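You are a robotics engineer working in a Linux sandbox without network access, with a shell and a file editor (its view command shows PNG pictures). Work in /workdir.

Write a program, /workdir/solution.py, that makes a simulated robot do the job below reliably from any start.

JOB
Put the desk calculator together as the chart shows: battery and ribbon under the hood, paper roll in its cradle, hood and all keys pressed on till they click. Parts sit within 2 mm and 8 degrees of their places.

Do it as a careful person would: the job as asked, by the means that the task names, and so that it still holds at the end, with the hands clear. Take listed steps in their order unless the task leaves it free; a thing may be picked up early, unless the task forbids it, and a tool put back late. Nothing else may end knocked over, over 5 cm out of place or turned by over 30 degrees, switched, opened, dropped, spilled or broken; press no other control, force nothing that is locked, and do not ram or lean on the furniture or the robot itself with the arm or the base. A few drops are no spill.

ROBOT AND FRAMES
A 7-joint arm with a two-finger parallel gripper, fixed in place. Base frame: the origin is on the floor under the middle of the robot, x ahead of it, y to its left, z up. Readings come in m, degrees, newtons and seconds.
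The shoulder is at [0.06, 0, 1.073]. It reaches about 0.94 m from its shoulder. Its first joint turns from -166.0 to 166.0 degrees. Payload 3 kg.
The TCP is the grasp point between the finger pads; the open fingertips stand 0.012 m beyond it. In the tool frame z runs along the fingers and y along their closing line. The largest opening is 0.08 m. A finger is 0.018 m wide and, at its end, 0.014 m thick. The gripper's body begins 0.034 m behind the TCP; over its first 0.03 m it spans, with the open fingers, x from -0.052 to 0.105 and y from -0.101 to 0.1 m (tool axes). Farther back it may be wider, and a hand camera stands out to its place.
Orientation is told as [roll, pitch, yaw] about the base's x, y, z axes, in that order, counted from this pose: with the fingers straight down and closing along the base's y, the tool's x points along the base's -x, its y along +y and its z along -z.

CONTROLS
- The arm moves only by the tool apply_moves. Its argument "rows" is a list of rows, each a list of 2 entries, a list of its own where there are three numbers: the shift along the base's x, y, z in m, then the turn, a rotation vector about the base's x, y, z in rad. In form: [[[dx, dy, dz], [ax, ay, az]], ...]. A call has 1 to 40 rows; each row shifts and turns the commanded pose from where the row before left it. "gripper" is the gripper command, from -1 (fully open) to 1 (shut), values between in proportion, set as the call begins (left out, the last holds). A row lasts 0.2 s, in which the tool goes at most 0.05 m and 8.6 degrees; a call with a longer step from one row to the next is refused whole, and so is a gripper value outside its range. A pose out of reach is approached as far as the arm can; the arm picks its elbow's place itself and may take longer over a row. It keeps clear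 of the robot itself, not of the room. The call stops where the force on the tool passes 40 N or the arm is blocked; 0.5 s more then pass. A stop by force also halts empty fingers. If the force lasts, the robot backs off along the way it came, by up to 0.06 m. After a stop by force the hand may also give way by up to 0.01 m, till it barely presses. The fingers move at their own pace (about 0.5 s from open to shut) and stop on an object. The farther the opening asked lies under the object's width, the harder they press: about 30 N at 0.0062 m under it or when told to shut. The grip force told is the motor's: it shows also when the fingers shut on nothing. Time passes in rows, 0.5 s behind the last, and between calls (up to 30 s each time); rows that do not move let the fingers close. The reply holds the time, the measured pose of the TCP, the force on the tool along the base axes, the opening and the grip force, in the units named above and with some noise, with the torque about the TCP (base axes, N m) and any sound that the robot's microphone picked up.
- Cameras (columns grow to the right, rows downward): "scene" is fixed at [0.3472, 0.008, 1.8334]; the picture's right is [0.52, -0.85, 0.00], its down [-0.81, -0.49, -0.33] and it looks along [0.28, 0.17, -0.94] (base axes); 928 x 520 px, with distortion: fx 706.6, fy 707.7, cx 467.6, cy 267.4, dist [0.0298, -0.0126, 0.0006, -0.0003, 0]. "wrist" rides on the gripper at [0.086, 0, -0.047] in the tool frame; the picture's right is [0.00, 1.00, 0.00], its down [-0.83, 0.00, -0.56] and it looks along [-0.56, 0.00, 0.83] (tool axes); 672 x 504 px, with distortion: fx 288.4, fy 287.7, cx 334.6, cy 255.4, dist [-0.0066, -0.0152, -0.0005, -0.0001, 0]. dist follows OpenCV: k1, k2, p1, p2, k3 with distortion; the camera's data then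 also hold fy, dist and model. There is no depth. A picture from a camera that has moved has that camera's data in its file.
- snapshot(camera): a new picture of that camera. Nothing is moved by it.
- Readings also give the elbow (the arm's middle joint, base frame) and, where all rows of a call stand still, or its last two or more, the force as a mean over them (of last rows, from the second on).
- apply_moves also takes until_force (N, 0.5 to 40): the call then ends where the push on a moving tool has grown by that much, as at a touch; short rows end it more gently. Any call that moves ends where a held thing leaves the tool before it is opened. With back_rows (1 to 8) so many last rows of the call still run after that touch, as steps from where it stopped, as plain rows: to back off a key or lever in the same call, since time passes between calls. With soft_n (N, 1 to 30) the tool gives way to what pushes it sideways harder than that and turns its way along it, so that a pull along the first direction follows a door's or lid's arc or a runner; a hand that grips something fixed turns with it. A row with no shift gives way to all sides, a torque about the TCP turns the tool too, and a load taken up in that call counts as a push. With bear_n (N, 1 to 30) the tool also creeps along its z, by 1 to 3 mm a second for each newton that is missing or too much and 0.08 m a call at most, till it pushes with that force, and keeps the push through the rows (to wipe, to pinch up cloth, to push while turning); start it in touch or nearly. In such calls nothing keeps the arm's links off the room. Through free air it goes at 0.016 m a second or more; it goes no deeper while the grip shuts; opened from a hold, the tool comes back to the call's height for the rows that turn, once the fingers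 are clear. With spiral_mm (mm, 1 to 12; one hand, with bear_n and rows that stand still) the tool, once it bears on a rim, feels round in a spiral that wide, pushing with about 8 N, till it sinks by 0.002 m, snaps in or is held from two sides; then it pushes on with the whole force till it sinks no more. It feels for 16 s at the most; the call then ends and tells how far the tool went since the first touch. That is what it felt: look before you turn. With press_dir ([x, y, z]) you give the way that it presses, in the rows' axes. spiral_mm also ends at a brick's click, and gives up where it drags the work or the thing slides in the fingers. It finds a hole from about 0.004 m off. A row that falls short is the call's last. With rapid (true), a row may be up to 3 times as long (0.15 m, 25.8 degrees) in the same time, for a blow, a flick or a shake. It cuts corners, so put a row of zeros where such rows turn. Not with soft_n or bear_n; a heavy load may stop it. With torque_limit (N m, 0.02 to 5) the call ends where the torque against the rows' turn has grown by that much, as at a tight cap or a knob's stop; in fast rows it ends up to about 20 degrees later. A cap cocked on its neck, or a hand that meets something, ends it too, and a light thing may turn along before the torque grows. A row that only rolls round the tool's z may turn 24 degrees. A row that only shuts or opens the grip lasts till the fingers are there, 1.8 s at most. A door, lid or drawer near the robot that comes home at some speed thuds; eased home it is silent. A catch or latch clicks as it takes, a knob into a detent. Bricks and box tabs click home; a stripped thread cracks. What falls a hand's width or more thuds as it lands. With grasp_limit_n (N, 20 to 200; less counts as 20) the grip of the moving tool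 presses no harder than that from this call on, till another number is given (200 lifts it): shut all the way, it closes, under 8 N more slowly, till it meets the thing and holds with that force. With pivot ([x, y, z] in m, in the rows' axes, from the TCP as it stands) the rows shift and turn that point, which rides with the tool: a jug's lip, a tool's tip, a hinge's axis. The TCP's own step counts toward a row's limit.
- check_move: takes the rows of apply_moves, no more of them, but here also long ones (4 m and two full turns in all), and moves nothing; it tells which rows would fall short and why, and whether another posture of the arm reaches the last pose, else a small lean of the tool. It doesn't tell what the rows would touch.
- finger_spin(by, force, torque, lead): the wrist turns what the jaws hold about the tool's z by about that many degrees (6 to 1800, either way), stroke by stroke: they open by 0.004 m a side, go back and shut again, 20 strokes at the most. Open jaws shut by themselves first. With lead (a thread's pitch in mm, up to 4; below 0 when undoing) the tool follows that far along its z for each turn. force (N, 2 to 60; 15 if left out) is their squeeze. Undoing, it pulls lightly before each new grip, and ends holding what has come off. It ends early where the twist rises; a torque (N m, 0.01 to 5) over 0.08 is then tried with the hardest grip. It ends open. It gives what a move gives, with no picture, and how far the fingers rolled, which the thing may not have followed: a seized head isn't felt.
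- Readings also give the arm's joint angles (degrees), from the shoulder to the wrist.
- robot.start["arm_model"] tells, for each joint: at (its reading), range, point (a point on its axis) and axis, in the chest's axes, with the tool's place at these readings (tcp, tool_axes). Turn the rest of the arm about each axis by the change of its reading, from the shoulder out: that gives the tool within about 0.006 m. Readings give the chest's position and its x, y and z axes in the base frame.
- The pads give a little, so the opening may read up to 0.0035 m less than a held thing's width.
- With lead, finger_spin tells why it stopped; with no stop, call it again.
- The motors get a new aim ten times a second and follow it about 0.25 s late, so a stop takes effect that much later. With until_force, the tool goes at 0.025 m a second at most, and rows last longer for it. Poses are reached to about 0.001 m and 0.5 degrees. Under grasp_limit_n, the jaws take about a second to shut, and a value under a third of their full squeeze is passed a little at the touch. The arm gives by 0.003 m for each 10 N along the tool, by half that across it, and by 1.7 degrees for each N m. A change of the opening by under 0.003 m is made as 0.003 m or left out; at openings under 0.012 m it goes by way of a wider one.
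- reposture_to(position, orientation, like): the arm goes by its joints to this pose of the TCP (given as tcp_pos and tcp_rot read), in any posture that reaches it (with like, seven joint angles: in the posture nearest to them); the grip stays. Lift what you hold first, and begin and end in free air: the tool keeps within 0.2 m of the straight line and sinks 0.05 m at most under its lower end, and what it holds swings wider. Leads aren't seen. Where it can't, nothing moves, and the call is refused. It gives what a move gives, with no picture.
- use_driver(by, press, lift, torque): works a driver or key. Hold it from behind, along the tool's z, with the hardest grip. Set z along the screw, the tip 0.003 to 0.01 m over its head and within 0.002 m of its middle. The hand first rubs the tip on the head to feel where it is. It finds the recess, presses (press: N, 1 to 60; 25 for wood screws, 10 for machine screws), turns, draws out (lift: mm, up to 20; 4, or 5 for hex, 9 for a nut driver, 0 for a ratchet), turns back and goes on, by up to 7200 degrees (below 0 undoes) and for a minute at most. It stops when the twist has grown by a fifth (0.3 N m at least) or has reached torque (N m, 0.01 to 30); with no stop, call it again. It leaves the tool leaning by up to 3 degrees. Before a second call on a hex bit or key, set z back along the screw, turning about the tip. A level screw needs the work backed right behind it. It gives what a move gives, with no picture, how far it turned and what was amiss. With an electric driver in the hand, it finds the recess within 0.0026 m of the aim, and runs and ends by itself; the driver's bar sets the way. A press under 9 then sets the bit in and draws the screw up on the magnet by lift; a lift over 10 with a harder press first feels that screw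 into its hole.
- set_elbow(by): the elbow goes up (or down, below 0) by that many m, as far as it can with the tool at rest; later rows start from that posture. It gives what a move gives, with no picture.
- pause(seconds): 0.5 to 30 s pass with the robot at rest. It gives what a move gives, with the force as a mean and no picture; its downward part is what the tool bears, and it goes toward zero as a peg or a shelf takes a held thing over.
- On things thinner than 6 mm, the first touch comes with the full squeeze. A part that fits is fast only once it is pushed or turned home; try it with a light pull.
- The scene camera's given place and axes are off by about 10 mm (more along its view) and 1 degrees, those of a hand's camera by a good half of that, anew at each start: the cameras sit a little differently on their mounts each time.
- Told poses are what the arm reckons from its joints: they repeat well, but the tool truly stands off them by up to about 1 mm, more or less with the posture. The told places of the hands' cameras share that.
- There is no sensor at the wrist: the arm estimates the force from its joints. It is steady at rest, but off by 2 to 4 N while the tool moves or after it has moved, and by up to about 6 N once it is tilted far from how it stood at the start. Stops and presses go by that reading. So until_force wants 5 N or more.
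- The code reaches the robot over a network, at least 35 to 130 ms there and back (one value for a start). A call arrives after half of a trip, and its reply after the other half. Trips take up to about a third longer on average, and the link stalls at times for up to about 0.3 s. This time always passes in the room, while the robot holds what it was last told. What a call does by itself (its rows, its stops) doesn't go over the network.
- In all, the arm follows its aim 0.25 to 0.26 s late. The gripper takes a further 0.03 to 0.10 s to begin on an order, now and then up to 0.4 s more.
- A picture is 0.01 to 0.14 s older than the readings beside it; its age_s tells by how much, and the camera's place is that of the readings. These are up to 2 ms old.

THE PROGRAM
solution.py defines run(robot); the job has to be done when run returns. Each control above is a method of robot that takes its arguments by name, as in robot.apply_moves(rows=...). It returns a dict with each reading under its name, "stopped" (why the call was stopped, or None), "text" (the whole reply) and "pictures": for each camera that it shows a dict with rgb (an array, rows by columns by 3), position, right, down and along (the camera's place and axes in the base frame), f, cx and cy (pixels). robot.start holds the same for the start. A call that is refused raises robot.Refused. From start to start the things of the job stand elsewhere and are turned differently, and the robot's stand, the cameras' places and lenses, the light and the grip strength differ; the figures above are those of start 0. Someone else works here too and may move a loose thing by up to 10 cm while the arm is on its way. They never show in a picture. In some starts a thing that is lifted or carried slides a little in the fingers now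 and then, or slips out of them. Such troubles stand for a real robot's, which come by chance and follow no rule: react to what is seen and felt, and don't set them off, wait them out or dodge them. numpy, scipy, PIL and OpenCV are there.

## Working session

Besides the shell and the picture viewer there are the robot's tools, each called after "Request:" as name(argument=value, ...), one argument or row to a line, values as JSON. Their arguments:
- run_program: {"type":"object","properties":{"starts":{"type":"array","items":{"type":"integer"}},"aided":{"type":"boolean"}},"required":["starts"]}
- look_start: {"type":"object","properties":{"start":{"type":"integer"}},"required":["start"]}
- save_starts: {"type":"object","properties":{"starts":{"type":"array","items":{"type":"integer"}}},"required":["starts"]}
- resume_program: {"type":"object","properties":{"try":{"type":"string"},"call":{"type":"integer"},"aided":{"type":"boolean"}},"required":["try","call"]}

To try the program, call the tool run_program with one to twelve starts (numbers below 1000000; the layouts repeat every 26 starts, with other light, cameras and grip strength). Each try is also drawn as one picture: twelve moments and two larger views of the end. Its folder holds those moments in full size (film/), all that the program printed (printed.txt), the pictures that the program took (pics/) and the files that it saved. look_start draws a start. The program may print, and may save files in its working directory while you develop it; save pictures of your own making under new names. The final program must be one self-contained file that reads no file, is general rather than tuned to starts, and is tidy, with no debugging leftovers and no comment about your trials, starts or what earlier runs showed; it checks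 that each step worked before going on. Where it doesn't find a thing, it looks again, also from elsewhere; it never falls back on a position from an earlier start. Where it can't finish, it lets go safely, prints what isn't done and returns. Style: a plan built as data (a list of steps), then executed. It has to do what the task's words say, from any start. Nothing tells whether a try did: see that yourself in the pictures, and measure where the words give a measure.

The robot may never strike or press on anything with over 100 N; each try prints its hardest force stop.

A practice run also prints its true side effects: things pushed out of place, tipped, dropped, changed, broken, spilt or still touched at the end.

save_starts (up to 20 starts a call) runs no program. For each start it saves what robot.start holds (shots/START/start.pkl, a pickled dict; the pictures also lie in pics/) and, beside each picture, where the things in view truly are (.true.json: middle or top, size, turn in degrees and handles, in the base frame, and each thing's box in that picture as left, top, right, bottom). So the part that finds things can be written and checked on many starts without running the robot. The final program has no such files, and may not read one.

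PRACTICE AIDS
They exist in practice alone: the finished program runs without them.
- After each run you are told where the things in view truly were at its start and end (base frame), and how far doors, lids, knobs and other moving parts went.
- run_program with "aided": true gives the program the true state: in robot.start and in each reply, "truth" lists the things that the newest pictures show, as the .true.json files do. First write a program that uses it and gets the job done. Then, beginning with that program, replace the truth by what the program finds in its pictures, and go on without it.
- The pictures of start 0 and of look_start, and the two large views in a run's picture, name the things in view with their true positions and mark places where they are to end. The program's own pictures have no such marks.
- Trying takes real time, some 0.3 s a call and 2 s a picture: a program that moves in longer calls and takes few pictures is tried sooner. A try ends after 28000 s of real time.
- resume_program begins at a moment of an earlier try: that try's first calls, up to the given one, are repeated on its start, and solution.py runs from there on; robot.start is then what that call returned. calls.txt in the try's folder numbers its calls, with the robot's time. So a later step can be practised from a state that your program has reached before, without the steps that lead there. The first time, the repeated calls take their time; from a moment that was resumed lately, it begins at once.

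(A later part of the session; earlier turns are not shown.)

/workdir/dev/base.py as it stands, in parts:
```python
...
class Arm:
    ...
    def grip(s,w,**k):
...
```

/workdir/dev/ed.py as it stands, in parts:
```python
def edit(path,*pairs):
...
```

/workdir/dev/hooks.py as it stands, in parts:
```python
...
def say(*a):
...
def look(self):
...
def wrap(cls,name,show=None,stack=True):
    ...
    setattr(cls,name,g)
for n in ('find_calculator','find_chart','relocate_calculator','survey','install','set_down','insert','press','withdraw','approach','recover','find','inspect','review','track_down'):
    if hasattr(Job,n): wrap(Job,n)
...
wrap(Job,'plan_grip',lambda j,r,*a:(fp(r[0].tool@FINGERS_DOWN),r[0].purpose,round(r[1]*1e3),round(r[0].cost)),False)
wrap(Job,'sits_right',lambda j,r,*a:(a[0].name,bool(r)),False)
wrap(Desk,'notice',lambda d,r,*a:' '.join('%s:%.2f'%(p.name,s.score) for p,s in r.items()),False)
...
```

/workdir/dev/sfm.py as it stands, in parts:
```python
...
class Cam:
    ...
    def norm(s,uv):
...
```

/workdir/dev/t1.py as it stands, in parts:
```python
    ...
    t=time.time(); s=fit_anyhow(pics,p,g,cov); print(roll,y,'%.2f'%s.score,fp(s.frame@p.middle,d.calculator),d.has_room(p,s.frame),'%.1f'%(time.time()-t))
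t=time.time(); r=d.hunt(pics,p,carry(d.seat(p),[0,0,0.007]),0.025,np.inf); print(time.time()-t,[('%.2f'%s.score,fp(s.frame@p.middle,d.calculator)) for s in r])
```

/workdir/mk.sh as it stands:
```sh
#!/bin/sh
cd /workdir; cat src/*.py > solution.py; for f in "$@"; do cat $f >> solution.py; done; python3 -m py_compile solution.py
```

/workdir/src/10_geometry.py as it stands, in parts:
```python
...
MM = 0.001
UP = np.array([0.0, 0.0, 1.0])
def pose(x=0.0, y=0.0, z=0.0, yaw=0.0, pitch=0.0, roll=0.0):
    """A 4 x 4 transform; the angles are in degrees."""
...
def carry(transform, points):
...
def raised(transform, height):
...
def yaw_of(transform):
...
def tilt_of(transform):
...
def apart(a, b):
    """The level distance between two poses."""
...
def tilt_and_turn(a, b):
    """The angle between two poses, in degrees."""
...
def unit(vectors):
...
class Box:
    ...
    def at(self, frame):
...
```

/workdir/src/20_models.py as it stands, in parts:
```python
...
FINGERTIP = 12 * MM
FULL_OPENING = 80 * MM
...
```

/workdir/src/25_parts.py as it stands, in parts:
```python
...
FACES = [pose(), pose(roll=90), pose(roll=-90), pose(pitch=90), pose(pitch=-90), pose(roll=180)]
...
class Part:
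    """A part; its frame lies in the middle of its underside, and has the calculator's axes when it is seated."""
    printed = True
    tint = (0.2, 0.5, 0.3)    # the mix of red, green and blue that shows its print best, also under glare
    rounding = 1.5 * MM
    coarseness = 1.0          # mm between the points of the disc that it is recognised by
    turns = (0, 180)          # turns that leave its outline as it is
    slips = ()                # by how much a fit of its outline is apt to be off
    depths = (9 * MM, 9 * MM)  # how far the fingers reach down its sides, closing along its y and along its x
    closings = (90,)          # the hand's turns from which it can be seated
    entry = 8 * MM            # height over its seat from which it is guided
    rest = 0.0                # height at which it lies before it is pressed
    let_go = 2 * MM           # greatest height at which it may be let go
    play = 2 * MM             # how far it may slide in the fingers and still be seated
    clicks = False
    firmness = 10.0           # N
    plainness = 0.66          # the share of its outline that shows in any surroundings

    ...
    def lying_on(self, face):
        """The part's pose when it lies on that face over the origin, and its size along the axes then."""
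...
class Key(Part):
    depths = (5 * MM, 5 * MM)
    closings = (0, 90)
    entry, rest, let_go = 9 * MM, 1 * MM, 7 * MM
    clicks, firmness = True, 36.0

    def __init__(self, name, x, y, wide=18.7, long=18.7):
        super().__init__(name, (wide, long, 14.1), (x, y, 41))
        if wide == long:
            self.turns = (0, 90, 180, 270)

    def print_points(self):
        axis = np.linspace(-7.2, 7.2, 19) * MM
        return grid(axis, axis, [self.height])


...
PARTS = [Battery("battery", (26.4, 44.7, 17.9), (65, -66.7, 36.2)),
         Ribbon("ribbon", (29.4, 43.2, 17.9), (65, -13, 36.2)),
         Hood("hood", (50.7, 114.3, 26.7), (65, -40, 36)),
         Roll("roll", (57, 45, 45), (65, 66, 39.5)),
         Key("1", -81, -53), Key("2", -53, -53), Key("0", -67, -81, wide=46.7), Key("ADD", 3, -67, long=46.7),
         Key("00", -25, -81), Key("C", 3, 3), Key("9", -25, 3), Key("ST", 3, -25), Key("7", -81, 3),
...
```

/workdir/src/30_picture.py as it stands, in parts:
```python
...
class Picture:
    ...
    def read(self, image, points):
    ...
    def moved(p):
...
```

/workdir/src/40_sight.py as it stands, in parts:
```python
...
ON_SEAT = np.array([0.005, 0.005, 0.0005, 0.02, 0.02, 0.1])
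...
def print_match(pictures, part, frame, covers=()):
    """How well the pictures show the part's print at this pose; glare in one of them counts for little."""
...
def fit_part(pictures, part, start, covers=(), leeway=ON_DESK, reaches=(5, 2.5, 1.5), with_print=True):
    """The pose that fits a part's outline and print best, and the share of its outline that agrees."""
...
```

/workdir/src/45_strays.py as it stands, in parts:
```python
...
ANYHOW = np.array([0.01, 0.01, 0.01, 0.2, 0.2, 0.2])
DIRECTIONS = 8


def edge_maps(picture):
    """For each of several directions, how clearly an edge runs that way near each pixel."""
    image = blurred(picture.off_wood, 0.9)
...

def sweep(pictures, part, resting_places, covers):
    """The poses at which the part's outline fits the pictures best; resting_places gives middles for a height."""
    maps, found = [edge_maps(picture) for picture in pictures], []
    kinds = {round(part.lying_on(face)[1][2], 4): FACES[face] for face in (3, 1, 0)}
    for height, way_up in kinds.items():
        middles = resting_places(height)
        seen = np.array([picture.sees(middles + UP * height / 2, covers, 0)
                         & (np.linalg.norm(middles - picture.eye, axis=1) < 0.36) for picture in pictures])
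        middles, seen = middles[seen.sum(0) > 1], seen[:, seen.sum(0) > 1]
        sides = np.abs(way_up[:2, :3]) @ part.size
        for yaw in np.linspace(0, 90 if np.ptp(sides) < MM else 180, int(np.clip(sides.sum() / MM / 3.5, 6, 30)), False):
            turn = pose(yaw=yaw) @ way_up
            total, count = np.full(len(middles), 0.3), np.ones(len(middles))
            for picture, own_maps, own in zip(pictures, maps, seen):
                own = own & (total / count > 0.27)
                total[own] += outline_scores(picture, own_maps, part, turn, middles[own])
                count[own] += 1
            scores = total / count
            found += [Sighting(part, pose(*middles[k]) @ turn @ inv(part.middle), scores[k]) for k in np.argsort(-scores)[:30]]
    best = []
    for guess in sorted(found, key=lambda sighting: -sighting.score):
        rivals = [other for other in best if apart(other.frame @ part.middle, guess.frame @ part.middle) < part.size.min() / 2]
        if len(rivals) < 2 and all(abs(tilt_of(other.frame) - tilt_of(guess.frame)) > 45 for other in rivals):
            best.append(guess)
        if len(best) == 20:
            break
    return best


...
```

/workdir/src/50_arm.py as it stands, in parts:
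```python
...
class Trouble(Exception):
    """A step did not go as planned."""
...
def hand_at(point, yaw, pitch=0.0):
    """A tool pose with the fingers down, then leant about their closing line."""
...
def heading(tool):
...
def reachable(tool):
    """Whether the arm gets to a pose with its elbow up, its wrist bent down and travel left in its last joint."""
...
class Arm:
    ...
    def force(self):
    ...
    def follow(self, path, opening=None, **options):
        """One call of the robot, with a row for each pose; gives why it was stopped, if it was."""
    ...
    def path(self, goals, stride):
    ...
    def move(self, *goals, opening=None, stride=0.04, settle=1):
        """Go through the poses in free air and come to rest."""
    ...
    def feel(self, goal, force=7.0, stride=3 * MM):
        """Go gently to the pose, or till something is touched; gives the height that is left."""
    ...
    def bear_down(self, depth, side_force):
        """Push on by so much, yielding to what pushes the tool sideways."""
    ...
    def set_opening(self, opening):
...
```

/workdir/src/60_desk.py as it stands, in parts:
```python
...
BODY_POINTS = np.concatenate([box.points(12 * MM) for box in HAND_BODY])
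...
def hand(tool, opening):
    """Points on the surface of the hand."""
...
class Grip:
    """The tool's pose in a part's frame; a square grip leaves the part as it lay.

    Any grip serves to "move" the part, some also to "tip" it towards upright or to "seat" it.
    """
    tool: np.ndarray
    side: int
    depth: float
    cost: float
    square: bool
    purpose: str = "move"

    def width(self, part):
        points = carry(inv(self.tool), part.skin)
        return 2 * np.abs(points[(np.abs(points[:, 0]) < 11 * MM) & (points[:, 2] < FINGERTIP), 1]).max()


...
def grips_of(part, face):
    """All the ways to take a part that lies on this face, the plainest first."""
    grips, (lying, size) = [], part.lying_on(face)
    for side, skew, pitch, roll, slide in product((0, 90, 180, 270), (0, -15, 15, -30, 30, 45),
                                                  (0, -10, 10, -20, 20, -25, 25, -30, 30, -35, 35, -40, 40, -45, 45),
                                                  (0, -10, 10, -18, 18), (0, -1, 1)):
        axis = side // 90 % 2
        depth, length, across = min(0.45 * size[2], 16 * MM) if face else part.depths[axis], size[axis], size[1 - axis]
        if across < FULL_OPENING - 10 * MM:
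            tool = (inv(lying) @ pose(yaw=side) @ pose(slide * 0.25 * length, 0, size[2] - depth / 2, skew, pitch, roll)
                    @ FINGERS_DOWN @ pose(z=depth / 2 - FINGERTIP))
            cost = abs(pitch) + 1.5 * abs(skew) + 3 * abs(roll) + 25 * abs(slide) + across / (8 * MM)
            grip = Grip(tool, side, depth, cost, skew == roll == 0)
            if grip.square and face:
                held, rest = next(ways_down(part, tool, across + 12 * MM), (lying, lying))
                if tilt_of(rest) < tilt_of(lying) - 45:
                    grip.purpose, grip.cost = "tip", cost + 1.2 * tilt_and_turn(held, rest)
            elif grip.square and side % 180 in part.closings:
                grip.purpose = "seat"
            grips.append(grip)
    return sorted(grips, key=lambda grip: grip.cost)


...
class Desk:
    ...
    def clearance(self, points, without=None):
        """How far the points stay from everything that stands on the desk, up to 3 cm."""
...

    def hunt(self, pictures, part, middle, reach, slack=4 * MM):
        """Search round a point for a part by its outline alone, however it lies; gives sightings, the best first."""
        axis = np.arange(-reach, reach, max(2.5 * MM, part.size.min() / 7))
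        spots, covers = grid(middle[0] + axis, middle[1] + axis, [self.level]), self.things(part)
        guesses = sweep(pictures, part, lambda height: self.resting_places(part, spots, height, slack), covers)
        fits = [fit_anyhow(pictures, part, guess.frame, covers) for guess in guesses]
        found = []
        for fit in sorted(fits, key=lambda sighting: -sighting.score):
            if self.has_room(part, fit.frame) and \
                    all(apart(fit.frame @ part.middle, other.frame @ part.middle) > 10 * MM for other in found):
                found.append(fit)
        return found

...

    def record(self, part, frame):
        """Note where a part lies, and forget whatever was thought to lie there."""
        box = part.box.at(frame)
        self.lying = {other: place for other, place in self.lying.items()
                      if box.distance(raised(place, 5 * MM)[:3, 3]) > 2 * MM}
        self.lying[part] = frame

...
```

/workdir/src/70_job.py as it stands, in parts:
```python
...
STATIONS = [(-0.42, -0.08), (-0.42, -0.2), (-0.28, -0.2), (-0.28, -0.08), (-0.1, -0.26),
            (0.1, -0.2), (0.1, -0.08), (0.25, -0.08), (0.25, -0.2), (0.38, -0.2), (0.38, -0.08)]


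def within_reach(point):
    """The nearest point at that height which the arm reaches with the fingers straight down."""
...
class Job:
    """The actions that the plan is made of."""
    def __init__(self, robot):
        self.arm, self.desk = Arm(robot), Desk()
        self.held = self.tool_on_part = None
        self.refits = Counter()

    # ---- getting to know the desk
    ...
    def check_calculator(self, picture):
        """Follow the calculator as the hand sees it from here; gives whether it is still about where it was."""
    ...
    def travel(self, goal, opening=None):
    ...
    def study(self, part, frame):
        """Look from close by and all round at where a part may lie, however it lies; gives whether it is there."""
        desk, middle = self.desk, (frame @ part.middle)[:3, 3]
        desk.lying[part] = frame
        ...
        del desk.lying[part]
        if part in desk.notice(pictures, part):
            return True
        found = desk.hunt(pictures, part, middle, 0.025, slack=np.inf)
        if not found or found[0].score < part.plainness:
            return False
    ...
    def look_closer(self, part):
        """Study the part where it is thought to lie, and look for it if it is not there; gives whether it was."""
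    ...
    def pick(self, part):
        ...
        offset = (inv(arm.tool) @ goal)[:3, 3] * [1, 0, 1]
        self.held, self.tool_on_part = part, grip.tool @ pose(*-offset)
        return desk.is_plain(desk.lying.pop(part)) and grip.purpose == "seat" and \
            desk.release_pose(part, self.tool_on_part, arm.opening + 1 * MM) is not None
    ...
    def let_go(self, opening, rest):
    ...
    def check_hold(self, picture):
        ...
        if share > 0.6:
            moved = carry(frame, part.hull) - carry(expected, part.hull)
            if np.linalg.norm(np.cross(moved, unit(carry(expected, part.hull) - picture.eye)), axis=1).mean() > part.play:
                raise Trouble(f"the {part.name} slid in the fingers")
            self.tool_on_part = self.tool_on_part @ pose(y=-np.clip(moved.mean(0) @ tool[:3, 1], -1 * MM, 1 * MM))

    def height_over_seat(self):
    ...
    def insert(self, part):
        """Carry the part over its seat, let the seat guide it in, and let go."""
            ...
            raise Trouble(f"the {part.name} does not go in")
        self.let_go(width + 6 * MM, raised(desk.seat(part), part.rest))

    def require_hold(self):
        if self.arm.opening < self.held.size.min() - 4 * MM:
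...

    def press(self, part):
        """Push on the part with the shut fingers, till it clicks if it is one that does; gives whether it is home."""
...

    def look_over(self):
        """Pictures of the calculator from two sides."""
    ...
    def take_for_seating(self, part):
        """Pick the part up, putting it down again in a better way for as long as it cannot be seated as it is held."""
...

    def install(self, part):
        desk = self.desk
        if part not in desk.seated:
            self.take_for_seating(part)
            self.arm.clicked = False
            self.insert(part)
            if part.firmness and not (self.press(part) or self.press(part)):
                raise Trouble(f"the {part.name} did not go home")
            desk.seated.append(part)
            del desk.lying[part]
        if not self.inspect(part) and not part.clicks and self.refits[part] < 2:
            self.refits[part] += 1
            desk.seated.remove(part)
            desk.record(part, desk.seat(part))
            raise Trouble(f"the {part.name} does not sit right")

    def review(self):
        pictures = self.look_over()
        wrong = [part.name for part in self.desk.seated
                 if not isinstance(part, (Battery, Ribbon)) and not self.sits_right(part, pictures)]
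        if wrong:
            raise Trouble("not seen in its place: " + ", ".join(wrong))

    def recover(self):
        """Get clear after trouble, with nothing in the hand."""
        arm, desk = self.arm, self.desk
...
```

```bash
cd /workdir; cp -r src /tmp/src_before_$(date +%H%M); cat > /tmp/e.py <<'E'
import sys; sys.path.insert(0,'dev'); from ed import edit
edit('src/25_parts.py',
('''    closings = (90,) ''','''    least_depth = np.inf      # how far they must reach down at least, where there is no room for more
    closings = (90,) '''),
('''    depths = (5 * MM, 5 * MM)
''','''    depths, least_depth = (5 * MM, 5 * MM), 3.3 * MM
'''))
edit('src/45_strays.py',
('''DIRECTIONS = 8
''','''DIRECTIONS = 8
FLAT = [FACES[3], FACES[1], FACES[0]]
LEANING = [*(way_up @ pose(**{axis: angle}) for way_up, axis in ((FACES[0], "roll"), (FACES[0], "pitch"), (FACES[1], "yaw"))
             for angle in (30, 60)), pose(pitch=35, roll=45)]
'''),
('''def sweep(pictures, part, resting_places, covers):''','''def sweep(pictures, part, ways_up, resting_places, covers):'''),
('''    kinds = {round(part.lying_on(face)[1][2], 4): FACES[face] for face in (3, 1, 0)}
''','''    kinds = {round(np.abs(way_up[2, :3]) @ part.size, 4): way_up for way_up in ways_up}
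'''),
('''        for yaw in np.linspace(0, 90 if np.ptp(sides) < MM else 180, int(np.clip(sides.sum() / MM / 3.5, 6, 30)), False):
''','''        span = 360 if np.abs(way_up[2, :3]).max() < 0.99 else 180 if np.ptp(sides) > MM else 90
        for yaw in np.arange(0, span, np.clip(600 * MM / sides.sum(), 6, 15)):
'''),
('''        if len(rivals) < 2 and all(abs(tilt_of(other.frame) - tilt_of(guess.frame)) > 45 for other in rivals):
''','''        if len(rivals) <= len(ways_up) // 2 and all(other.frame[2, :3] @ guess.frame[2, :3] < 0.99 for other in rivals):
'''))
edit('src/60_desk.py',
('''    Any grip serves to "move" the part, some also to "tip" it towards upright or to "seat" it.
''','''    Any grip serves to "move" the part, some also to "tip" it towards upright or to "seat" it.
    Only a grip round its middle seats it: held by one end, it would swing unfelt at the first touch.
'''),
('''    for side, skew, pitch, roll, slide in product((0, 90, 180, 270), (0, -15, 15, -30, 30, 45),
                                                  (0, -10, 10, -20, 20, -25, 25, -30, 30, -35, 35, -40, 40, -45, 45),
                                                  (0, -10, 10, -18, 18), (0, -1, 1)):
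        axis = side // 90 % 2
        depth, length, across = min(0.45 * size[2], 16 * MM) if face else part.depths[axis], size[axis], size[1 - axis]
        if across < FULL_OPENING - 10 * MM:
''','''    for side, skew, pitch, roll, slide, shallow in product(
            (0, 90, 180, 270), (0, -15, 15, -30, 30, 45), (0, -10, 10, -20, 20, -25, 25, -30, 30, -35, 35, -40, 40, -45, 45),
            (0, -10, 10, -18, 18), (0, -1, 1), (False, True)):
        axis = side // 90 % 2
        depth = part.least_depth if shallow else min(0.45 * size[2], 16 * MM) if face else part.depths[axis]
        length, across = size[axis], size[1 - axis]
        if across < FULL_OPENING - 10 * MM and depth < size[2]:
'''),
('''25 * abs(slide) + across''','''25 * abs(slide) + 45 * shallow + across'''),
('''            elif grip.square and side % 180 in part.closings:''','''            elif grip.square and side % 180 in part.closings and not slide and not shallow:'''),
('''    def hunt(self, pictures, part, middle, reach, slack=4 * MM):''','''    def hunt(self, pictures, part, middle, reach, ways_up=FLAT, slack=4 * MM):'''),
('''sweep(pictures, part, lambda''','''sweep(pictures, part, ways_up, lambda'''),
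('''    def record(self, part, frame):''','''    def is_on_seat(self, part):
        """Whether a part that is not yet counted as seated lies on its seat, the right way round."""
        if part not in self.lying:
            return False
        offset = inv(self.seat(part) @ part.middle) @ self.lying[part] @ part.middle
        aligned = offset.diagonal().min() if part.printed else abs(offset[0, 0])
        return np.linalg.norm(offset[:2, 3]) < 2.8 * MM and abs(offset[2, 3]) < 4 * MM and aligned > np.cos(np.radians(12))

    def record(self, part, frame):'''))
s=open('src/70_job.py').read()
a=s.index('    def press(self, part):'); b=s.index('    def look_over(self):')
s=s[:a]+'''    def seen_near_seat(self, part, pictures, height=0.0):
        """The pose in which the pictures show the part about its seat, the right way round, if they do."""
        covers = [other.box.at(self.desk.seat(other)) for other in self.desk.seated if other is not part]
        frame, share = fit_part(pictures, part, raised(self.desk.seat(part), height), covers, ON_SEAT)
        seen = print_match(pictures, part, frame, covers) > 0.5 if part.printed else share > 0.3
        return frame if seen else None

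    def inspect(self, part):
        """Make sure that the part under the hand lies on its seat; gives how far off it is."""
        desk, picture = self.desk, self.arm.look()
        self.check_calculator(picture)
        frame = self.seen_near_seat(part, [picture], part.rest)
        if frame is not None:
            desk.record(part, frame)
        if frame is None or not desk.is_on_seat(part):
            self.look_closer(part)
        if not desk.is_on_seat(part):
            raise Trouble(f"the {part.name} is not on its seat")
        return apart(desk.lying[part], desk.seat(part))

    def pressing_pose(self, part):
        """The pose of the shut hand on the seated part, turned no more than it must be."""
        point = carry(self.desk.seat(part), [0, 0, part.height + FINGERTIP])
        for turn in (0, 30, -30, 60, -60, 90, -90, 135, -135, 180):
            tool = hand_at(point, heading(self.arm.aim) + turn)
            if reachable(tool) and self.desk.clearance(carry(tool, BODY_POINTS)) > 4 * MM:
                return tool
        raise Trouble(f"there is no room to press the {part.name}")

    def trim(self, part):
        """Draw the part under the fingertips to where it belongs, as far as its seat gives it play."""
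        arm, seat, frame = self.arm, self.desk.seat(part), self.desk.lying[part]
        shift, turn = (seat - frame)[:2, 3], (yaw_of(inv(frame) @ seat) + 90) % 180 - 90
        shift = shift * 1.3 * (not part.clicks and np.linalg.norm(shift) > NEAR_ENOUGH)
        turn *= abs(turn) > 2.5
        if shift.any() or turn:
            arm.follow([hand_at(arm.aim[:3, 3] + [*shift, 0], heading(arm.aim) + turn)] * 3)

    def press(self, part):
        """Push the part home with the shut fingers, till it clicks if it is one that does."""
        arm, home = self.arm, self.pressing_pose(part)
        self.travel(raised(home, 11 * MM), opening=0)
        if arm.feel(raised(home, -2 * MM), force=6, stride=2 * MM) < 6 * MM:
            at_touch = arm.force
            for stroke in range(8):
                if arm.clicked and part.clicks or arm.force[2] > part.firmness - 3 and stroke:
                    break
                arm.bear_down(np.clip((part.firmness - arm.force[2]) / 3, 1, 3 if stroke else 1.5) * MM, (arm.force - at_touch)[:2])
                if not stroke and not arm.clicked:
                    self.trim(part)
        is_home = arm.tool[2, 3] - home[2, 3] < 2 * MM and (arm.clicked or not part.clicks)
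        arm.move(raised(arm.aim, LOOK_HEIGHT), settle=2)
        if not is_home:
            self.look_closer(part)
            raise Trouble(f"the {part.name} did not go home")

'''+s[b:]
a=s.index('    def install(self, part):'); b=s.index('    def recover(self):')
s=s[:a]+'''    def install(self, part):
        desk = self.desk
        if not desk.is_on_seat(part):
            self.take_for_seating(part)
            self.insert(part)
            self.inspect(part)
        for _ in range(3 if part.firmness else 0):
            self.press(part)
            if part.clicks or self.inspect(part) < NEAR_ENOUGH:
                break
        desk.seated.append(part)
        del desk.lying[part]
        self.arm.clicked = False

    def review(self):
        pictures, wrong = self.look_over(), []
        for part in self.desk.seated:
            if not isinstance(part, (Battery, Ribbon)):
                frame, seat = self.seen_near_seat(part, pictures), self.desk.seat(part)
                if frame is None or apart(frame, seat) > 2 * MM or tilt_and_turn(frame, seat) > 8:
                    wrong.append(part.name)
        if wrong:
            raise Trouble("not seen in its place: " + ", ".join(wrong))

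'''+s[b:]
open('src/70_job.py','w').write(s)
edit('src/70_job.py',
('''        self.refits = Counter()
''',''),
('''(0.38, -0.2), (0.38, -0.08)]
''','''(0.38, -0.2), (0.38, -0.08)]
LOOK_HEIGHT = 0.055    # of the hand over a part that it has just left
NEAR_ENOUGH = 1.1 * MM  # a part that is seen farther from its place is drawn there
'''),
('''0.025, slack=np.inf)''','''0.025, FLAT + LEANING, slack=np.inf)'''),
('''        self.held, self.tool_on_part = part, grip.tool @ pose(*-offset)
''','''        self.held, self.tool_on_part, arm.clicked = part, grip.tool @ pose(*-offset), False
'''),
('''            moved = carry(frame, part.hull) - carry(expected, part.hull)
            if np.linalg.norm(np.cross(moved, unit(carry(expected, part.hull) - picture.eye)), axis=1).mean() > part.play:
                raise Trouble(f"the {part.name} slid in the fingers")
            self.tool_on_part = self.tool_on_part @ pose(y=-np.clip(moved.mean(0) @ tool[:3, 1], -1 * MM, 1 * MM))
''','''            moved = (carry(frame, part.hull) - carry(expected, part.hull)) @ tool[:3, :3]
            rays = unit(carry(expected, part.hull) - picture.eye) @ tool[:3, :3]
            if np.linalg.norm(np.cross(moved, rays), axis=1).mean() > part.play:
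                raise Trouble(f"the {part.name} slid in the fingers")
            sideways = moved.mean(0) - rays.mean(0) * moved[:, 2].mean() / rays[:, 2].mean()
            self.tool_on_part = self.tool_on_part @ pose(*-np.clip(sideways * [0.5, 1, 0], -1 * MM, 1 * MM))
'''),
('''        self.let_go(width + 6 * MM, raised(desk.seat(part), part.rest))
''','''        self.let_go(width + 6 * MM, raised(desk.seat(part), part.rest))
        arm.move(raised(arm.aim, LOOK_HEIGHT), settle=2)
'''))
edit('dev/hooks.py',
("wrap(Job,'sits_right',lambda j,r,*a:(a[0].name,bool(r)),False)","wrap(Job,'seen_near_seat',lambda j,r,*a:(a[0].name,r is not None),False)"),
("'inspect','review','track_down'","'inspect','review','track_down','trim'"))
E
python3 /tmp/e.py && ./mk.sh dev/hooks.py && sed -i 's/0.025,np.inf)/0.025,FLAT+LEANING,np.inf)/' dev/t1.py && python3 dev/t1.py | tail -1
```

```text
3.670093059539795 [('0.97', '[-52.79 -17.46 50.08 | -53.6 -0.2 0.6]'), ('0.46', '[-23.83 -21.73 63.97 | -177.6 14.8 91.4]'), ('0.00', '[-53.03 -53.29 61.45 | -0.1 -0.0 90.0]'), ('0.00', '[-81.30 -25.00 61.43 | -0.1 -0.0 90.0]'), ('0.00', '[-53.01 3.28 61.48 | -0.1 -0.0 90.0]')]
```

```bash
cd /workdir; cat > /tmp/e.py <<'E'
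import sys; sys.path.insert(0,'dev'); from ed import edit
edit('src/70_job.py',
('''            for stroke in range(8):
                if arm.clicked and part.clicks or arm.force[2] > part.firmness - 3 and stroke:
                    break
                arm.bear_down(np.clip((part.firmness - arm.force[2]) / 3, 1, 3 if stroke else 1.5) * MM, (arm.force - at_touch)[:2])
                if not stroke and not arm.clicked:
                    self.trim(part)
''','''            self.trim(part)
            for _ in range(8):
                if arm.clicked or arm.force[2] > part.firmness - 3:
                    break
                arm.bear_down(np.clip((part.firmness - arm.force[2]) / 3, 1, 3) * MM, (arm.force - at_touch)[:2])
'''),
('''            arm.follow([hand_at(arm.aim[:3, 3] + [*shift, 0], heading(arm.aim) + turn)] * 3)
''','''            resting = raised(arm.aim, -2 * MM)
            arm.follow([resting] * 2 + [hand_at(resting[:3, 3] + [*shift, 0], heading(resting) + turn)] * 3)
'''))
E
python3 /tmp/e.py; cat > dev/exp6.py <<'E'
# deliberate drops of the later keys over the key plate; battery set in off centre
CAP=4500
_ins=Job.insert; DONE=set(); RNG=[None]
def insert(self,part):
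    arm,desk=self.arm,self.desk
    if RNG[0] is None: RNG[0]=np.random.default_rng(int(abs(desk.calculator[0,3])*1e6)+SEED)
    rng=RNG[0]
    if part in DONE or not isinstance(part,Key) or rng.random()>PDROP(PARTS.index(part)-4):
        DONE.add(part); return _ins(self,part)
    DONE.add(part)
    here=arm.tool[:3,3].copy(); seat=desk.seat(part)[:3,3]
    back=unit((here-seat)*[1,1,0]); p=seat+back*rng.uniform(0.003,0.07)+UP*0.034
    goal=pose(*p-seat)@desk.seat(part)@self.tool_on_part
    start=pose(*back*0.035)@goal
    while desk.clearance(np.r_[hand(start,0.03),carry(start@inv(self.tool_on_part),part.skin)],part)<0.009: start=raised(start,0.005); goal=raised(goal,0.005)
    self.travel(start)
    arm.follow(arm.path([pose(*-back*0.03)@goal],0.018),opening=arm.opening+0.012)
    arm.aim=arm.tool
    arm.set_opening(0)
    say('   DROPPED',part.name)
    raise Trouble('test drop')
Job.insert=insert
SEED=0
PDROP=lambda k:0.2 if k<7 else 0.55
E
./mk.sh dev/hooks.py
```

```text
(no output)
```

Request:
run_program(
  starts=[40,33,36],
  aided=true,
)

```text
start 40: the program ran to its end; ended at 751 s after 443 calls; force stops 0; side effects: none; picture: runs/027_start40/film.png
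truly, at the start (base frame, m): desk calculator middle [0.403, 0.46, 0.813], turned -45.0 degrees; block battery middle [0.585, 0.191, 0.789], turned 41.0 degrees; ribbon cassette middle [0.607, 0.244, 0.789], turned 26.0 degrees; calculator paper roll middle [0.286, 0.553, 0.802], turned 53.0 degrees; seven keycap middle [0.218, 0.537, 0.787], turned 107.0 degrees; eight keycap middle [0.578, 0.123, 0.787], turned -153.0 degrees; nine keycap middle [0.196, 0.735, 0.787], turned -106.0 degrees; clear keycap middle [0.142, 0.574, 0.787], turned 72.0 degrees; four keycap middle [0.525, 0.211, 0.787], turned -46.0 degrees; five keycap middle [0.295, 0.639, 0.787], turned -87.0 degrees; six keycap middle [0.691, 0.096, 0.787], turned -101.0 degrees; subtotal keycap middle [0.525, 0.378, 0.787], turned 159.0 degrees; one keycap middle [0.346, 0.654, 0.787], turned -68.0 degrees; two keycap middle [0.489, 0.323, 0.787], turned 56.0 degrees; three keycap middle [0.233, 0.711, 0.787], turned -29.0 degrees; add keycap middle [0.199, 0.662, 0.787], turned -1.0 degrees
truly, at the end (base frame, m): desk calculator middle [0.403, 0.46, 0.813], turned -45.0 degrees; block battery middle [0.404, 0.367, 0.825], turned -45.0 degrees; ribbon cassette middle [0.441, 0.404, 0.825], turned -45.0 degrees; calculator paper roll middle [0.496, 0.46, 0.842], turned -45.0 degrees; seven keycap middle [0.349, 0.518, 0.828], turned -45.0 degrees; eight keycap middle [0.369, 0.499, 0.828], turned -45.0 degrees; nine keycap middle [0.388, 0.479, 0.828], turned -45.0 degrees; clear keycap middle [0.408, 0.459, 0.828], turned -45.0 degrees; four keycap middle [0.329, 0.499, 0.828], turned -45.0 degrees; five keycap middle [0.349, 0.479, 0.828], turned -45.0 degrees; six keycap middle [0.369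, 0.459, 0.828], turned -44.0 degrees; subtotal keycap middle [0.388, 0.439, 0.828], turned -45.0 degrees; one keycap middle [0.309, 0.479, 0.828], turned -45.0 degrees; two keycap middle [0.329, 0.459, 0.828], turned -45.0 degrees; three keycap middle [0.349, 0.439, 0.828], turned -43.0 degrees; add keycap middle [0.359, 0.41, 0.828], turned -45.0 degrees
The calculator is put together.
seated 18 real 933

start 33: the program ran to its end; ended at 869 s after 504 calls; force stops 0; side effects: none; picture: runs/027_start33/film.png
truly, at the start (base frame, m): desk calculator middle [0.615, 0.247, 0.813], turned -45.0 degrees; block battery middle [0.694, 0.031, 0.789], turned 72.0 degrees; ribbon cassette middle [0.79, 0.079, 0.789], turned -17.0 degrees; calculator paper roll middle [0.337, 0.49, 0.802], turned 112.0 degrees; seven keycap middle [0.434, 0.545, 0.787], turned -173.0 degrees; eight keycap middle [0.804, -0.032, 0.787], turned 109.0 degrees; nine keycap middle [0.445, 0.497, 0.787], turned -144.0 degrees; clear keycap middle [0.436, 0.319, 0.787], turned 44.0 degrees; four keycap middle [0.881, 0.09, 0.787], turned 174.0 degrees; five keycap middle [0.538, 0.376, 0.787], turned 18.0 degrees; six keycap middle [0.752, -0.056, 0.787], turned -82.0 degrees; subtotal keycap middle [0.693, 0.107, 0.787], turned -78.0 degrees; one keycap middle [0.37, 0.333, 0.787], turned 20.0 degrees; two keycap middle [0.757, 0.181, 0.787], turned -29.0 degrees; three keycap middle [0.48, 0.303, 0.787], turned 160.0 degrees; add keycap middle [0.564, 0.412, 0.787], turned 60.0 degrees
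truly, at the end (base frame, m): desk calculator middle [0.615, 0.248, 0.813], turned -45.0 degrees; block battery middle [0.616, 0.155, 0.825], turned -45.0 degrees; ribbon cassette middle [0.652, 0.192, 0.825], turned -46.0 degrees; calculator paper roll middle [0.708, 0.248, 0.842], turned -45.0 degrees; seven keycap middle [0.561, 0.306, 0.828], turned -45.0 degrees; eight keycap middle [0.581, 0.286, 0.828], turned -45.0 degrees; nine keycap middle [0.6, 0.267, 0.828], turned -45.0 degrees; clear keycap middle [0.62, 0.247, 0.828], turned -47.0 degrees; four keycap middle [0.541, 0.286, 0.828], turned -45.0 degrees; five keycap middle [0.561, 0.267, 0.828], turned -45.0 degrees; six keycap middle [0.581, 0.247, 0.828], turned -44.0 degrees; subtotal keycap middle [0.6, 0.227, 0.828], turned -45.0 degrees; one keycap middle [0.521, 0.267, 0.828], turned -45.0 degrees; two keycap middle [0.541, 0.247, 0.828], turned -43.0 degrees; three keycap middle [0.561, 0.227, 0.828], turned -46.0 degrees; add keycap middle [0.571, 0.197, 0.828], turned -45.0 degrees
fit the roll: the roll does not go in
The calculator is put together.
seated 18 real 1105

start 36: the program ran to its end; ended at 772 s after 461 calls; force stops 0; side effects: none; picture: runs/027_start36/film.png
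truly, at the start (base frame, m): desk calculator middle [0.474, 0.46, 0.813], turned -45.0 degrees; block battery middle [0.624, 0.248, 0.789], turned 107.0 degrees; ribbon cassette middle [0.663, 0.396, 0.789], turned -62.0 degrees; calculator paper roll middle [0.192, 0.677, 0.802], turned -129.0 degrees; seven keycap middle [0.382, 0.561, 0.787], turned 99.0 degrees; eight keycap middle [0.591, 0.198, 0.787], turned -151.0 degrees; nine keycap middle [0.359, 0.644, 0.787], turned -135.0 degrees; clear keycap middle [0.287, 0.497, 0.787], turned 2.0 degrees; four keycap middle [0.602, 0.345, 0.787], turned 164.0 degrees; five keycap middle [0.336, 0.6, 0.787], turned 94.0 degrees; six keycap middle [0.739, 0.34, 0.787], turned 55.0 degrees; subtotal keycap middle [0.702, 0.106, 0.787], turned -18.0 degrees; one keycap middle [0.314, 0.558, 0.787], turned -62.0 degrees; two keycap middle [0.754, 0.142, 0.787], turned 77.0 degrees; three keycap middle [0.407, 0.623, 0.787], turned 166.0 degrees; add keycap middle [0.215, 0.571, 0.787], turned -10.0 degrees
truly, at the end (base frame, m): desk calculator middle [0.474, 0.46, 0.813], turned -45.0 degrees; block battery middle [0.474, 0.368, 0.825], turned -45.0 degrees; ribbon cassette middle [0.511, 0.404, 0.825], turned -45.0 degrees; calculator paper roll middle [0.567, 0.459, 0.842], turned 135.0 degrees; seven keycap middle [0.419, 0.518, 0.828], turned -45.0 degrees; eight keycap middle [0.439, 0.499, 0.828], turned -45.0 degrees; nine keycap middle [0.459, 0.479, 0.828], turned -45.0 degrees; clear keycap middle [0.479, 0.459, 0.828], turned -45.0 degrees; four keycap middle [0.4, 0.499, 0.828], turned -45.0 degrees; five keycap middle [0.419, 0.479, 0.828], turned -45.0 degrees; six keycap middle [0.439, 0.459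, 0.828], turned -46.0 degrees; subtotal keycap middle [0.459, 0.439, 0.828], turned -46.0 degrees; one keycap middle [0.38, 0.479, 0.828], turned -45.0 degrees; two keycap middle [0.4, 0.459, 0.828], turned -45.0 degrees; three keycap middle [0.419, 0.439, 0.828], turned -45.0 degrees; add keycap middle [0.429, 0.409, 0.828], turned -45.0 degrees
The calculator is put together.
seated 18 real 976
```

```bash
cd /workdir; python3 dev/x2.py 027; for r in runs/027*; do echo $r; awk '/inspect:/{n=$1} /fit_part/{if(n){f=$0}} /seen_near_seat/{if(n){g=f}; n=""} /trim:/{t=$1; getline; if($0 ~ /n5/ && prev==0){a=$0; getline; print t, g; print a}}' $r/dev.txt | cut -c1-140 | paste - - | cut -c1-200 | head -0; grep -A1 -B9 "trim:" $r/dev.txt | grep "fit_part\|trim" | cut -c1-100 | paste - - | awk '{print $(NF-2), $3,$4,$5,$7,$8,$9}' | tr '\n' ';'; echo; done; grep -B12 -A12 "TROUBLE insert:roll" runs/027_start33/dev.txt | cut -c1-170
```

```text
027_start33 calc(-1.5 0.1) | bat (-0.1  0.1 -0.2) y -0 t0 | rib (-0.8 -0.3 -0.2) y -1 t0 | rol (-0.8 -0.1 -0.0) y -0 t0 | keys [-2, 2, -1, 1] zmax 0.828 12
027_start36 calc(-1.1 0.4) | bat (-1.0  0.4 -0.2) y  0 t1 | rib (-0.3  0.0 -0.2) y  0 t0 | rol ( 0.3 -0.5 -0.0) y  0 t0 | keys [-1, -1, 0, 0] zmax 0.828 12
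027_start40 calc(-1.4 -0.0) | bat ( 0.2 -0.0 -0.2) y  0 t0 | rib ( 0.1  0.3 -0.2) y  0 t0 | rol (-0.7 -0.2 -0.0) y  0 t0 | keys [2, 1, 0, 0] zmax 0.828 12
runs/027_start33
trim:battery ('[-0.25 0.76 -0.02 -0.0 -0.3 -0.4]',;trim:ribbon ('[-0.03 0.59 -0.30 0.3 0.4 -0.2]',;trim:hood ('[-0.34 -0.77 1.02 1.0 0.3 0.4]',;trim:1 ('[0.28 -0.04 -0.04 0.5 2.0 0.4]',;trim:2 ('[-0.01 -0.07 0.35 0.4 -0.3 1.7]',;trim:0 ('[-0.02 0.13 0.48 0.4 -1.1 0.1]',;trim:ADD ('[0.08 0.08 -0.25 0.3 -0.0 0.3]',;trim:00 ('[0.16 0.34 0.09 1.4 0.9 0.6]',;trim:C ('[-0.08 0.45 -0.01 -0.4 0.3 -2.0]',;trim:9 ('[0.32 -0.06 0.76 1.1 -1.1 -0.0]',;trim:ST ('[0.03 0.16 0.60 1.0 -1.1 0.4]',;trim:7 ('[0.10 0.40 0.03 0.8 1.3 0.6]',;trim:8 ('[0.07 0.38 0.05 0.8 0.7 0.3]',;trim:4 ('[0.07 0.25 0.10 -1.1 -0.0 -0.1]',;trim:6 ('[0.14 0.02 0.03 0.5 0.7 1.9]',;trim:3 ('[-0.18 0.09 0.56 0.7 -0.9 -1.6]',;trim:5 ('[0.04 0.25 0.05 -0.8 -0.2 -0.1]',;
runs/027_start36
trim:battery ('[-0.33 1.02 0.40 0.1 0.2 0.2]',;trim:ribbon ('[0.09 0.57 -0.27 0.4 0.0 -0.0]',;trim:hood ('[0.84 -1.93 -0.19 0.6 0.3 -0.1]',;trim:1 ('[-0.08 0.54 0.02 -0.7 0.2 0.3]',;trim:2 ('[0.37 0.19 0.08 0.1 1.3 0.3]',;trim:0 ('[0.07 0.26 0.38 1.1 -0.1 -0.6]',;trim:ADD ('[0.33 0.03 0.07 -0.8 -0.0 0.3]',;trim:00 ('[0.01 0.25 0.11 -0.3 -0.1 -1.7]',;trim:C ('[0.70 0.14 -0.04 0.5 0.6 0.6]',;trim:9 ('[0.50 0.03 0.09 0.0 -0.0 -0.3]',;trim:ST ('[0.04 0.72 -0.11 1.0 -0.5 -0.3]',;trim:7 ('[-0.36 0.61 0.07 0.1 -0.2 -0.1]',;trim:8 ('[0.19 0.17 0.34 0.7 -1.0 -0.3]',;trim:4 ('[0.04 -0.34 0.06 0.1 0.8 0.0]',;trim:6 ('[0.32 -0.30 0.08 -0.4 0.4 -0.6]',;trim:3 ('[-0.11 -0.18 0.23 0.2 -0.6 -0.3]',;trim:5 ('[0.50 0.15 0.07 0.4 0.5 0.4]',;
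runs/027_start40
trim:battery ('[0.09 1.52 0.29 0.2 0.6 0.0]',;trim:battery ('[0.16 -1.25 0.09 0.0 0.3 0.1]',;trim:ribbon ('[1.06 -0.23 0.28 0.1 -0.2 -0.4]',;trim:hood ('[0.34 0.15 0.39 2.4 -0.1 0.1]',;trim:1 ('[0.04 0.13 0.16 0.6 -0.0 0.0]',;trim:2 ('[0.01 0.15 0.04 -0.2 -0.7 -0.6]',;trim:0 ('[-0.25 -0.05 0.65 -0.5 -0.0 -0.2]',;trim:ADD ('[0.14 0.09 0.01 -0.7 -0.2 -0.1]',;trim:00 ('[0.19 -0.12 -0.02 -0.6 0.7 -0.0]',;trim:C ('[0.64 -0.41 -0.15 -1.0 0.9 -1.1]',;trim:9 ('[0.62 0.18 0.06 0.1 0.5 0.6]',;trim:ST ('[-0.04 -0.14 0.02 -0.0 0.7 0.0]',;trim:7 ('[0.44 0.62 0.09 -0.3 -1.0 -0.6]',;trim:8 ('[0.09 0.31 0.03 0.5 0.7 0.3]',;trim:4 ('[0.34 0.07 0.12 -0.8 -0.9 -0.7]',;trim:6 ('[0.59 0.66 0.12 -0.6 -1.4 0.4]',;trim:3 ('[0.13 -0.31 -0.05 -1.1 0.6 0.8]',;trim:5 ('[0.29 -0.06 0.22 -1.1 -0.8 -0.4]',;
   #132 t216 n8  uf [-368.70 -23.56 41.13 | 0.1 0.1 -113.2] e(0.4 0.0 0.5) w69.0 F(-0 0 -1) q(54 6 -138)  
   #133 t218 n1 op0  [-368.77 -23.63 41.13 | 0.1 0.1 -113.2] e(0.4 -0.1 0.5) w56.4 F(-0 0 -0) q(54 6 -137)  
     -> pick [-0.00 -0.12 41.49 | 0.0 0.0 90.0]True
  insert:roll real 268
   #134 t224 n27   [64.77 65.74 112.79 | 0.1 -0.0 90.3] e(-0.2 -0.1 -0.2) w56.4 F(0 -0 -1) q(43 -27 -37)  
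   #135 look 43
     -> fit_part ('[-0.63 0.34 -3.24 | 1.4 -0.0 0.2]', 0.95, 0.27)
     -> fit_calculator ('[0.24 -0.22 0.00 | 0.0 0.0 0.0]', 0.97, 36)
   #136 t225 n1   [65.76 67.02 102.40 | 0.1 -0.1 89.8] e(0.2 0.2 0.4) w56.4 F(1 0 -1) q(43 -27 -37)  
   #137 t229 n16  uf [65.79 66.47 85.19 | 0.1 -0.0 89.8] e(0.2 -0.4 4.2) w56.4 F(-0 -1 0) q(42 -26 -37)  TOUCH  16: the force on the tool changed b
   #138 t233 n3  spiral [65.79 64.77 85.09 | 0.3 -1.0 90.4] e(0.2 -2.1 -0.1) w56.4 F(-1 -1 5) q(42 -25 -38)  stopped in row 3: it sank and bears again, or is held from tw
   #139 t234 n2   [66.00 64.70 85.39 | 0.3 -1.0 90.3] e(0.2 -0.1 0.3) w56.4 F(1 -0 0) q(42 -25 -38)  
     TROUBLE insert:roll the roll does not go in
     TROUBLE install:roll the roll does not go in
 recover real 294
   #140 t235 n2   [65.58 64.32 115.39 | 0.3 -1.0 90.4] e(-0.1 -0.4 0.3) w56.4 F(0 -0 -1) q(42 -26 -37)  
  set_down real 295
     -> free_place ('[771.48 109.30 780.79 | 0.0 0.0 -44.5]', '[771.48 109.30 780.79 | 0.0 0.0 -44.5]')
   #141 t238 n12   [208.20 13.43 53.86 | -0.2 -0.0 90.4] e(-0.3 0.1 -0.1) w56.4 F(0 0 -1) q(28 -25 -49)  
   #142 t240 n8  uf [208.58 13.65 45.46 | -0.2 -0.0 90.4] e(0.1 0.3 4.0) w56.4 F(-1 0 0) q(28 -24 -49)  TOUCH  8: the force on the tool changed by
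   #143 t241 n1 op66  [208.58 13.65 45.46 | -0.2 -0.0 90.4] e(0.1 0.3 0.0) w66.3 F(-1 0 -0) q(28 -24 -49)  
   #144 t242 n3   [208.35 13.77 85.36 | -0.2 -0.0 90.4] e(-0.0 0.5 -0.1) w66.3 F(-0 -0 -1) q(28 -25 -49)  
 install:roll real 304
  pick:roll real 304
   approach:roll real 304
```

```bash
cd /workdir; sed -i 's/shift = shift \* 1.3 \* (not part.clicks/shift *= (not part.clicks/' src/70_job.py; grep -n "shift \*=" src/70_job.py; sed -i 's/^CAP=4500/CAP=3600/' dev/exp6.py; ./mk.sh dev/hooks.py dev/exp6.py
```

```text
374:        shift *= (not part.clicks and np.linalg.norm(shift) > NEAR_ENOUGH)
```

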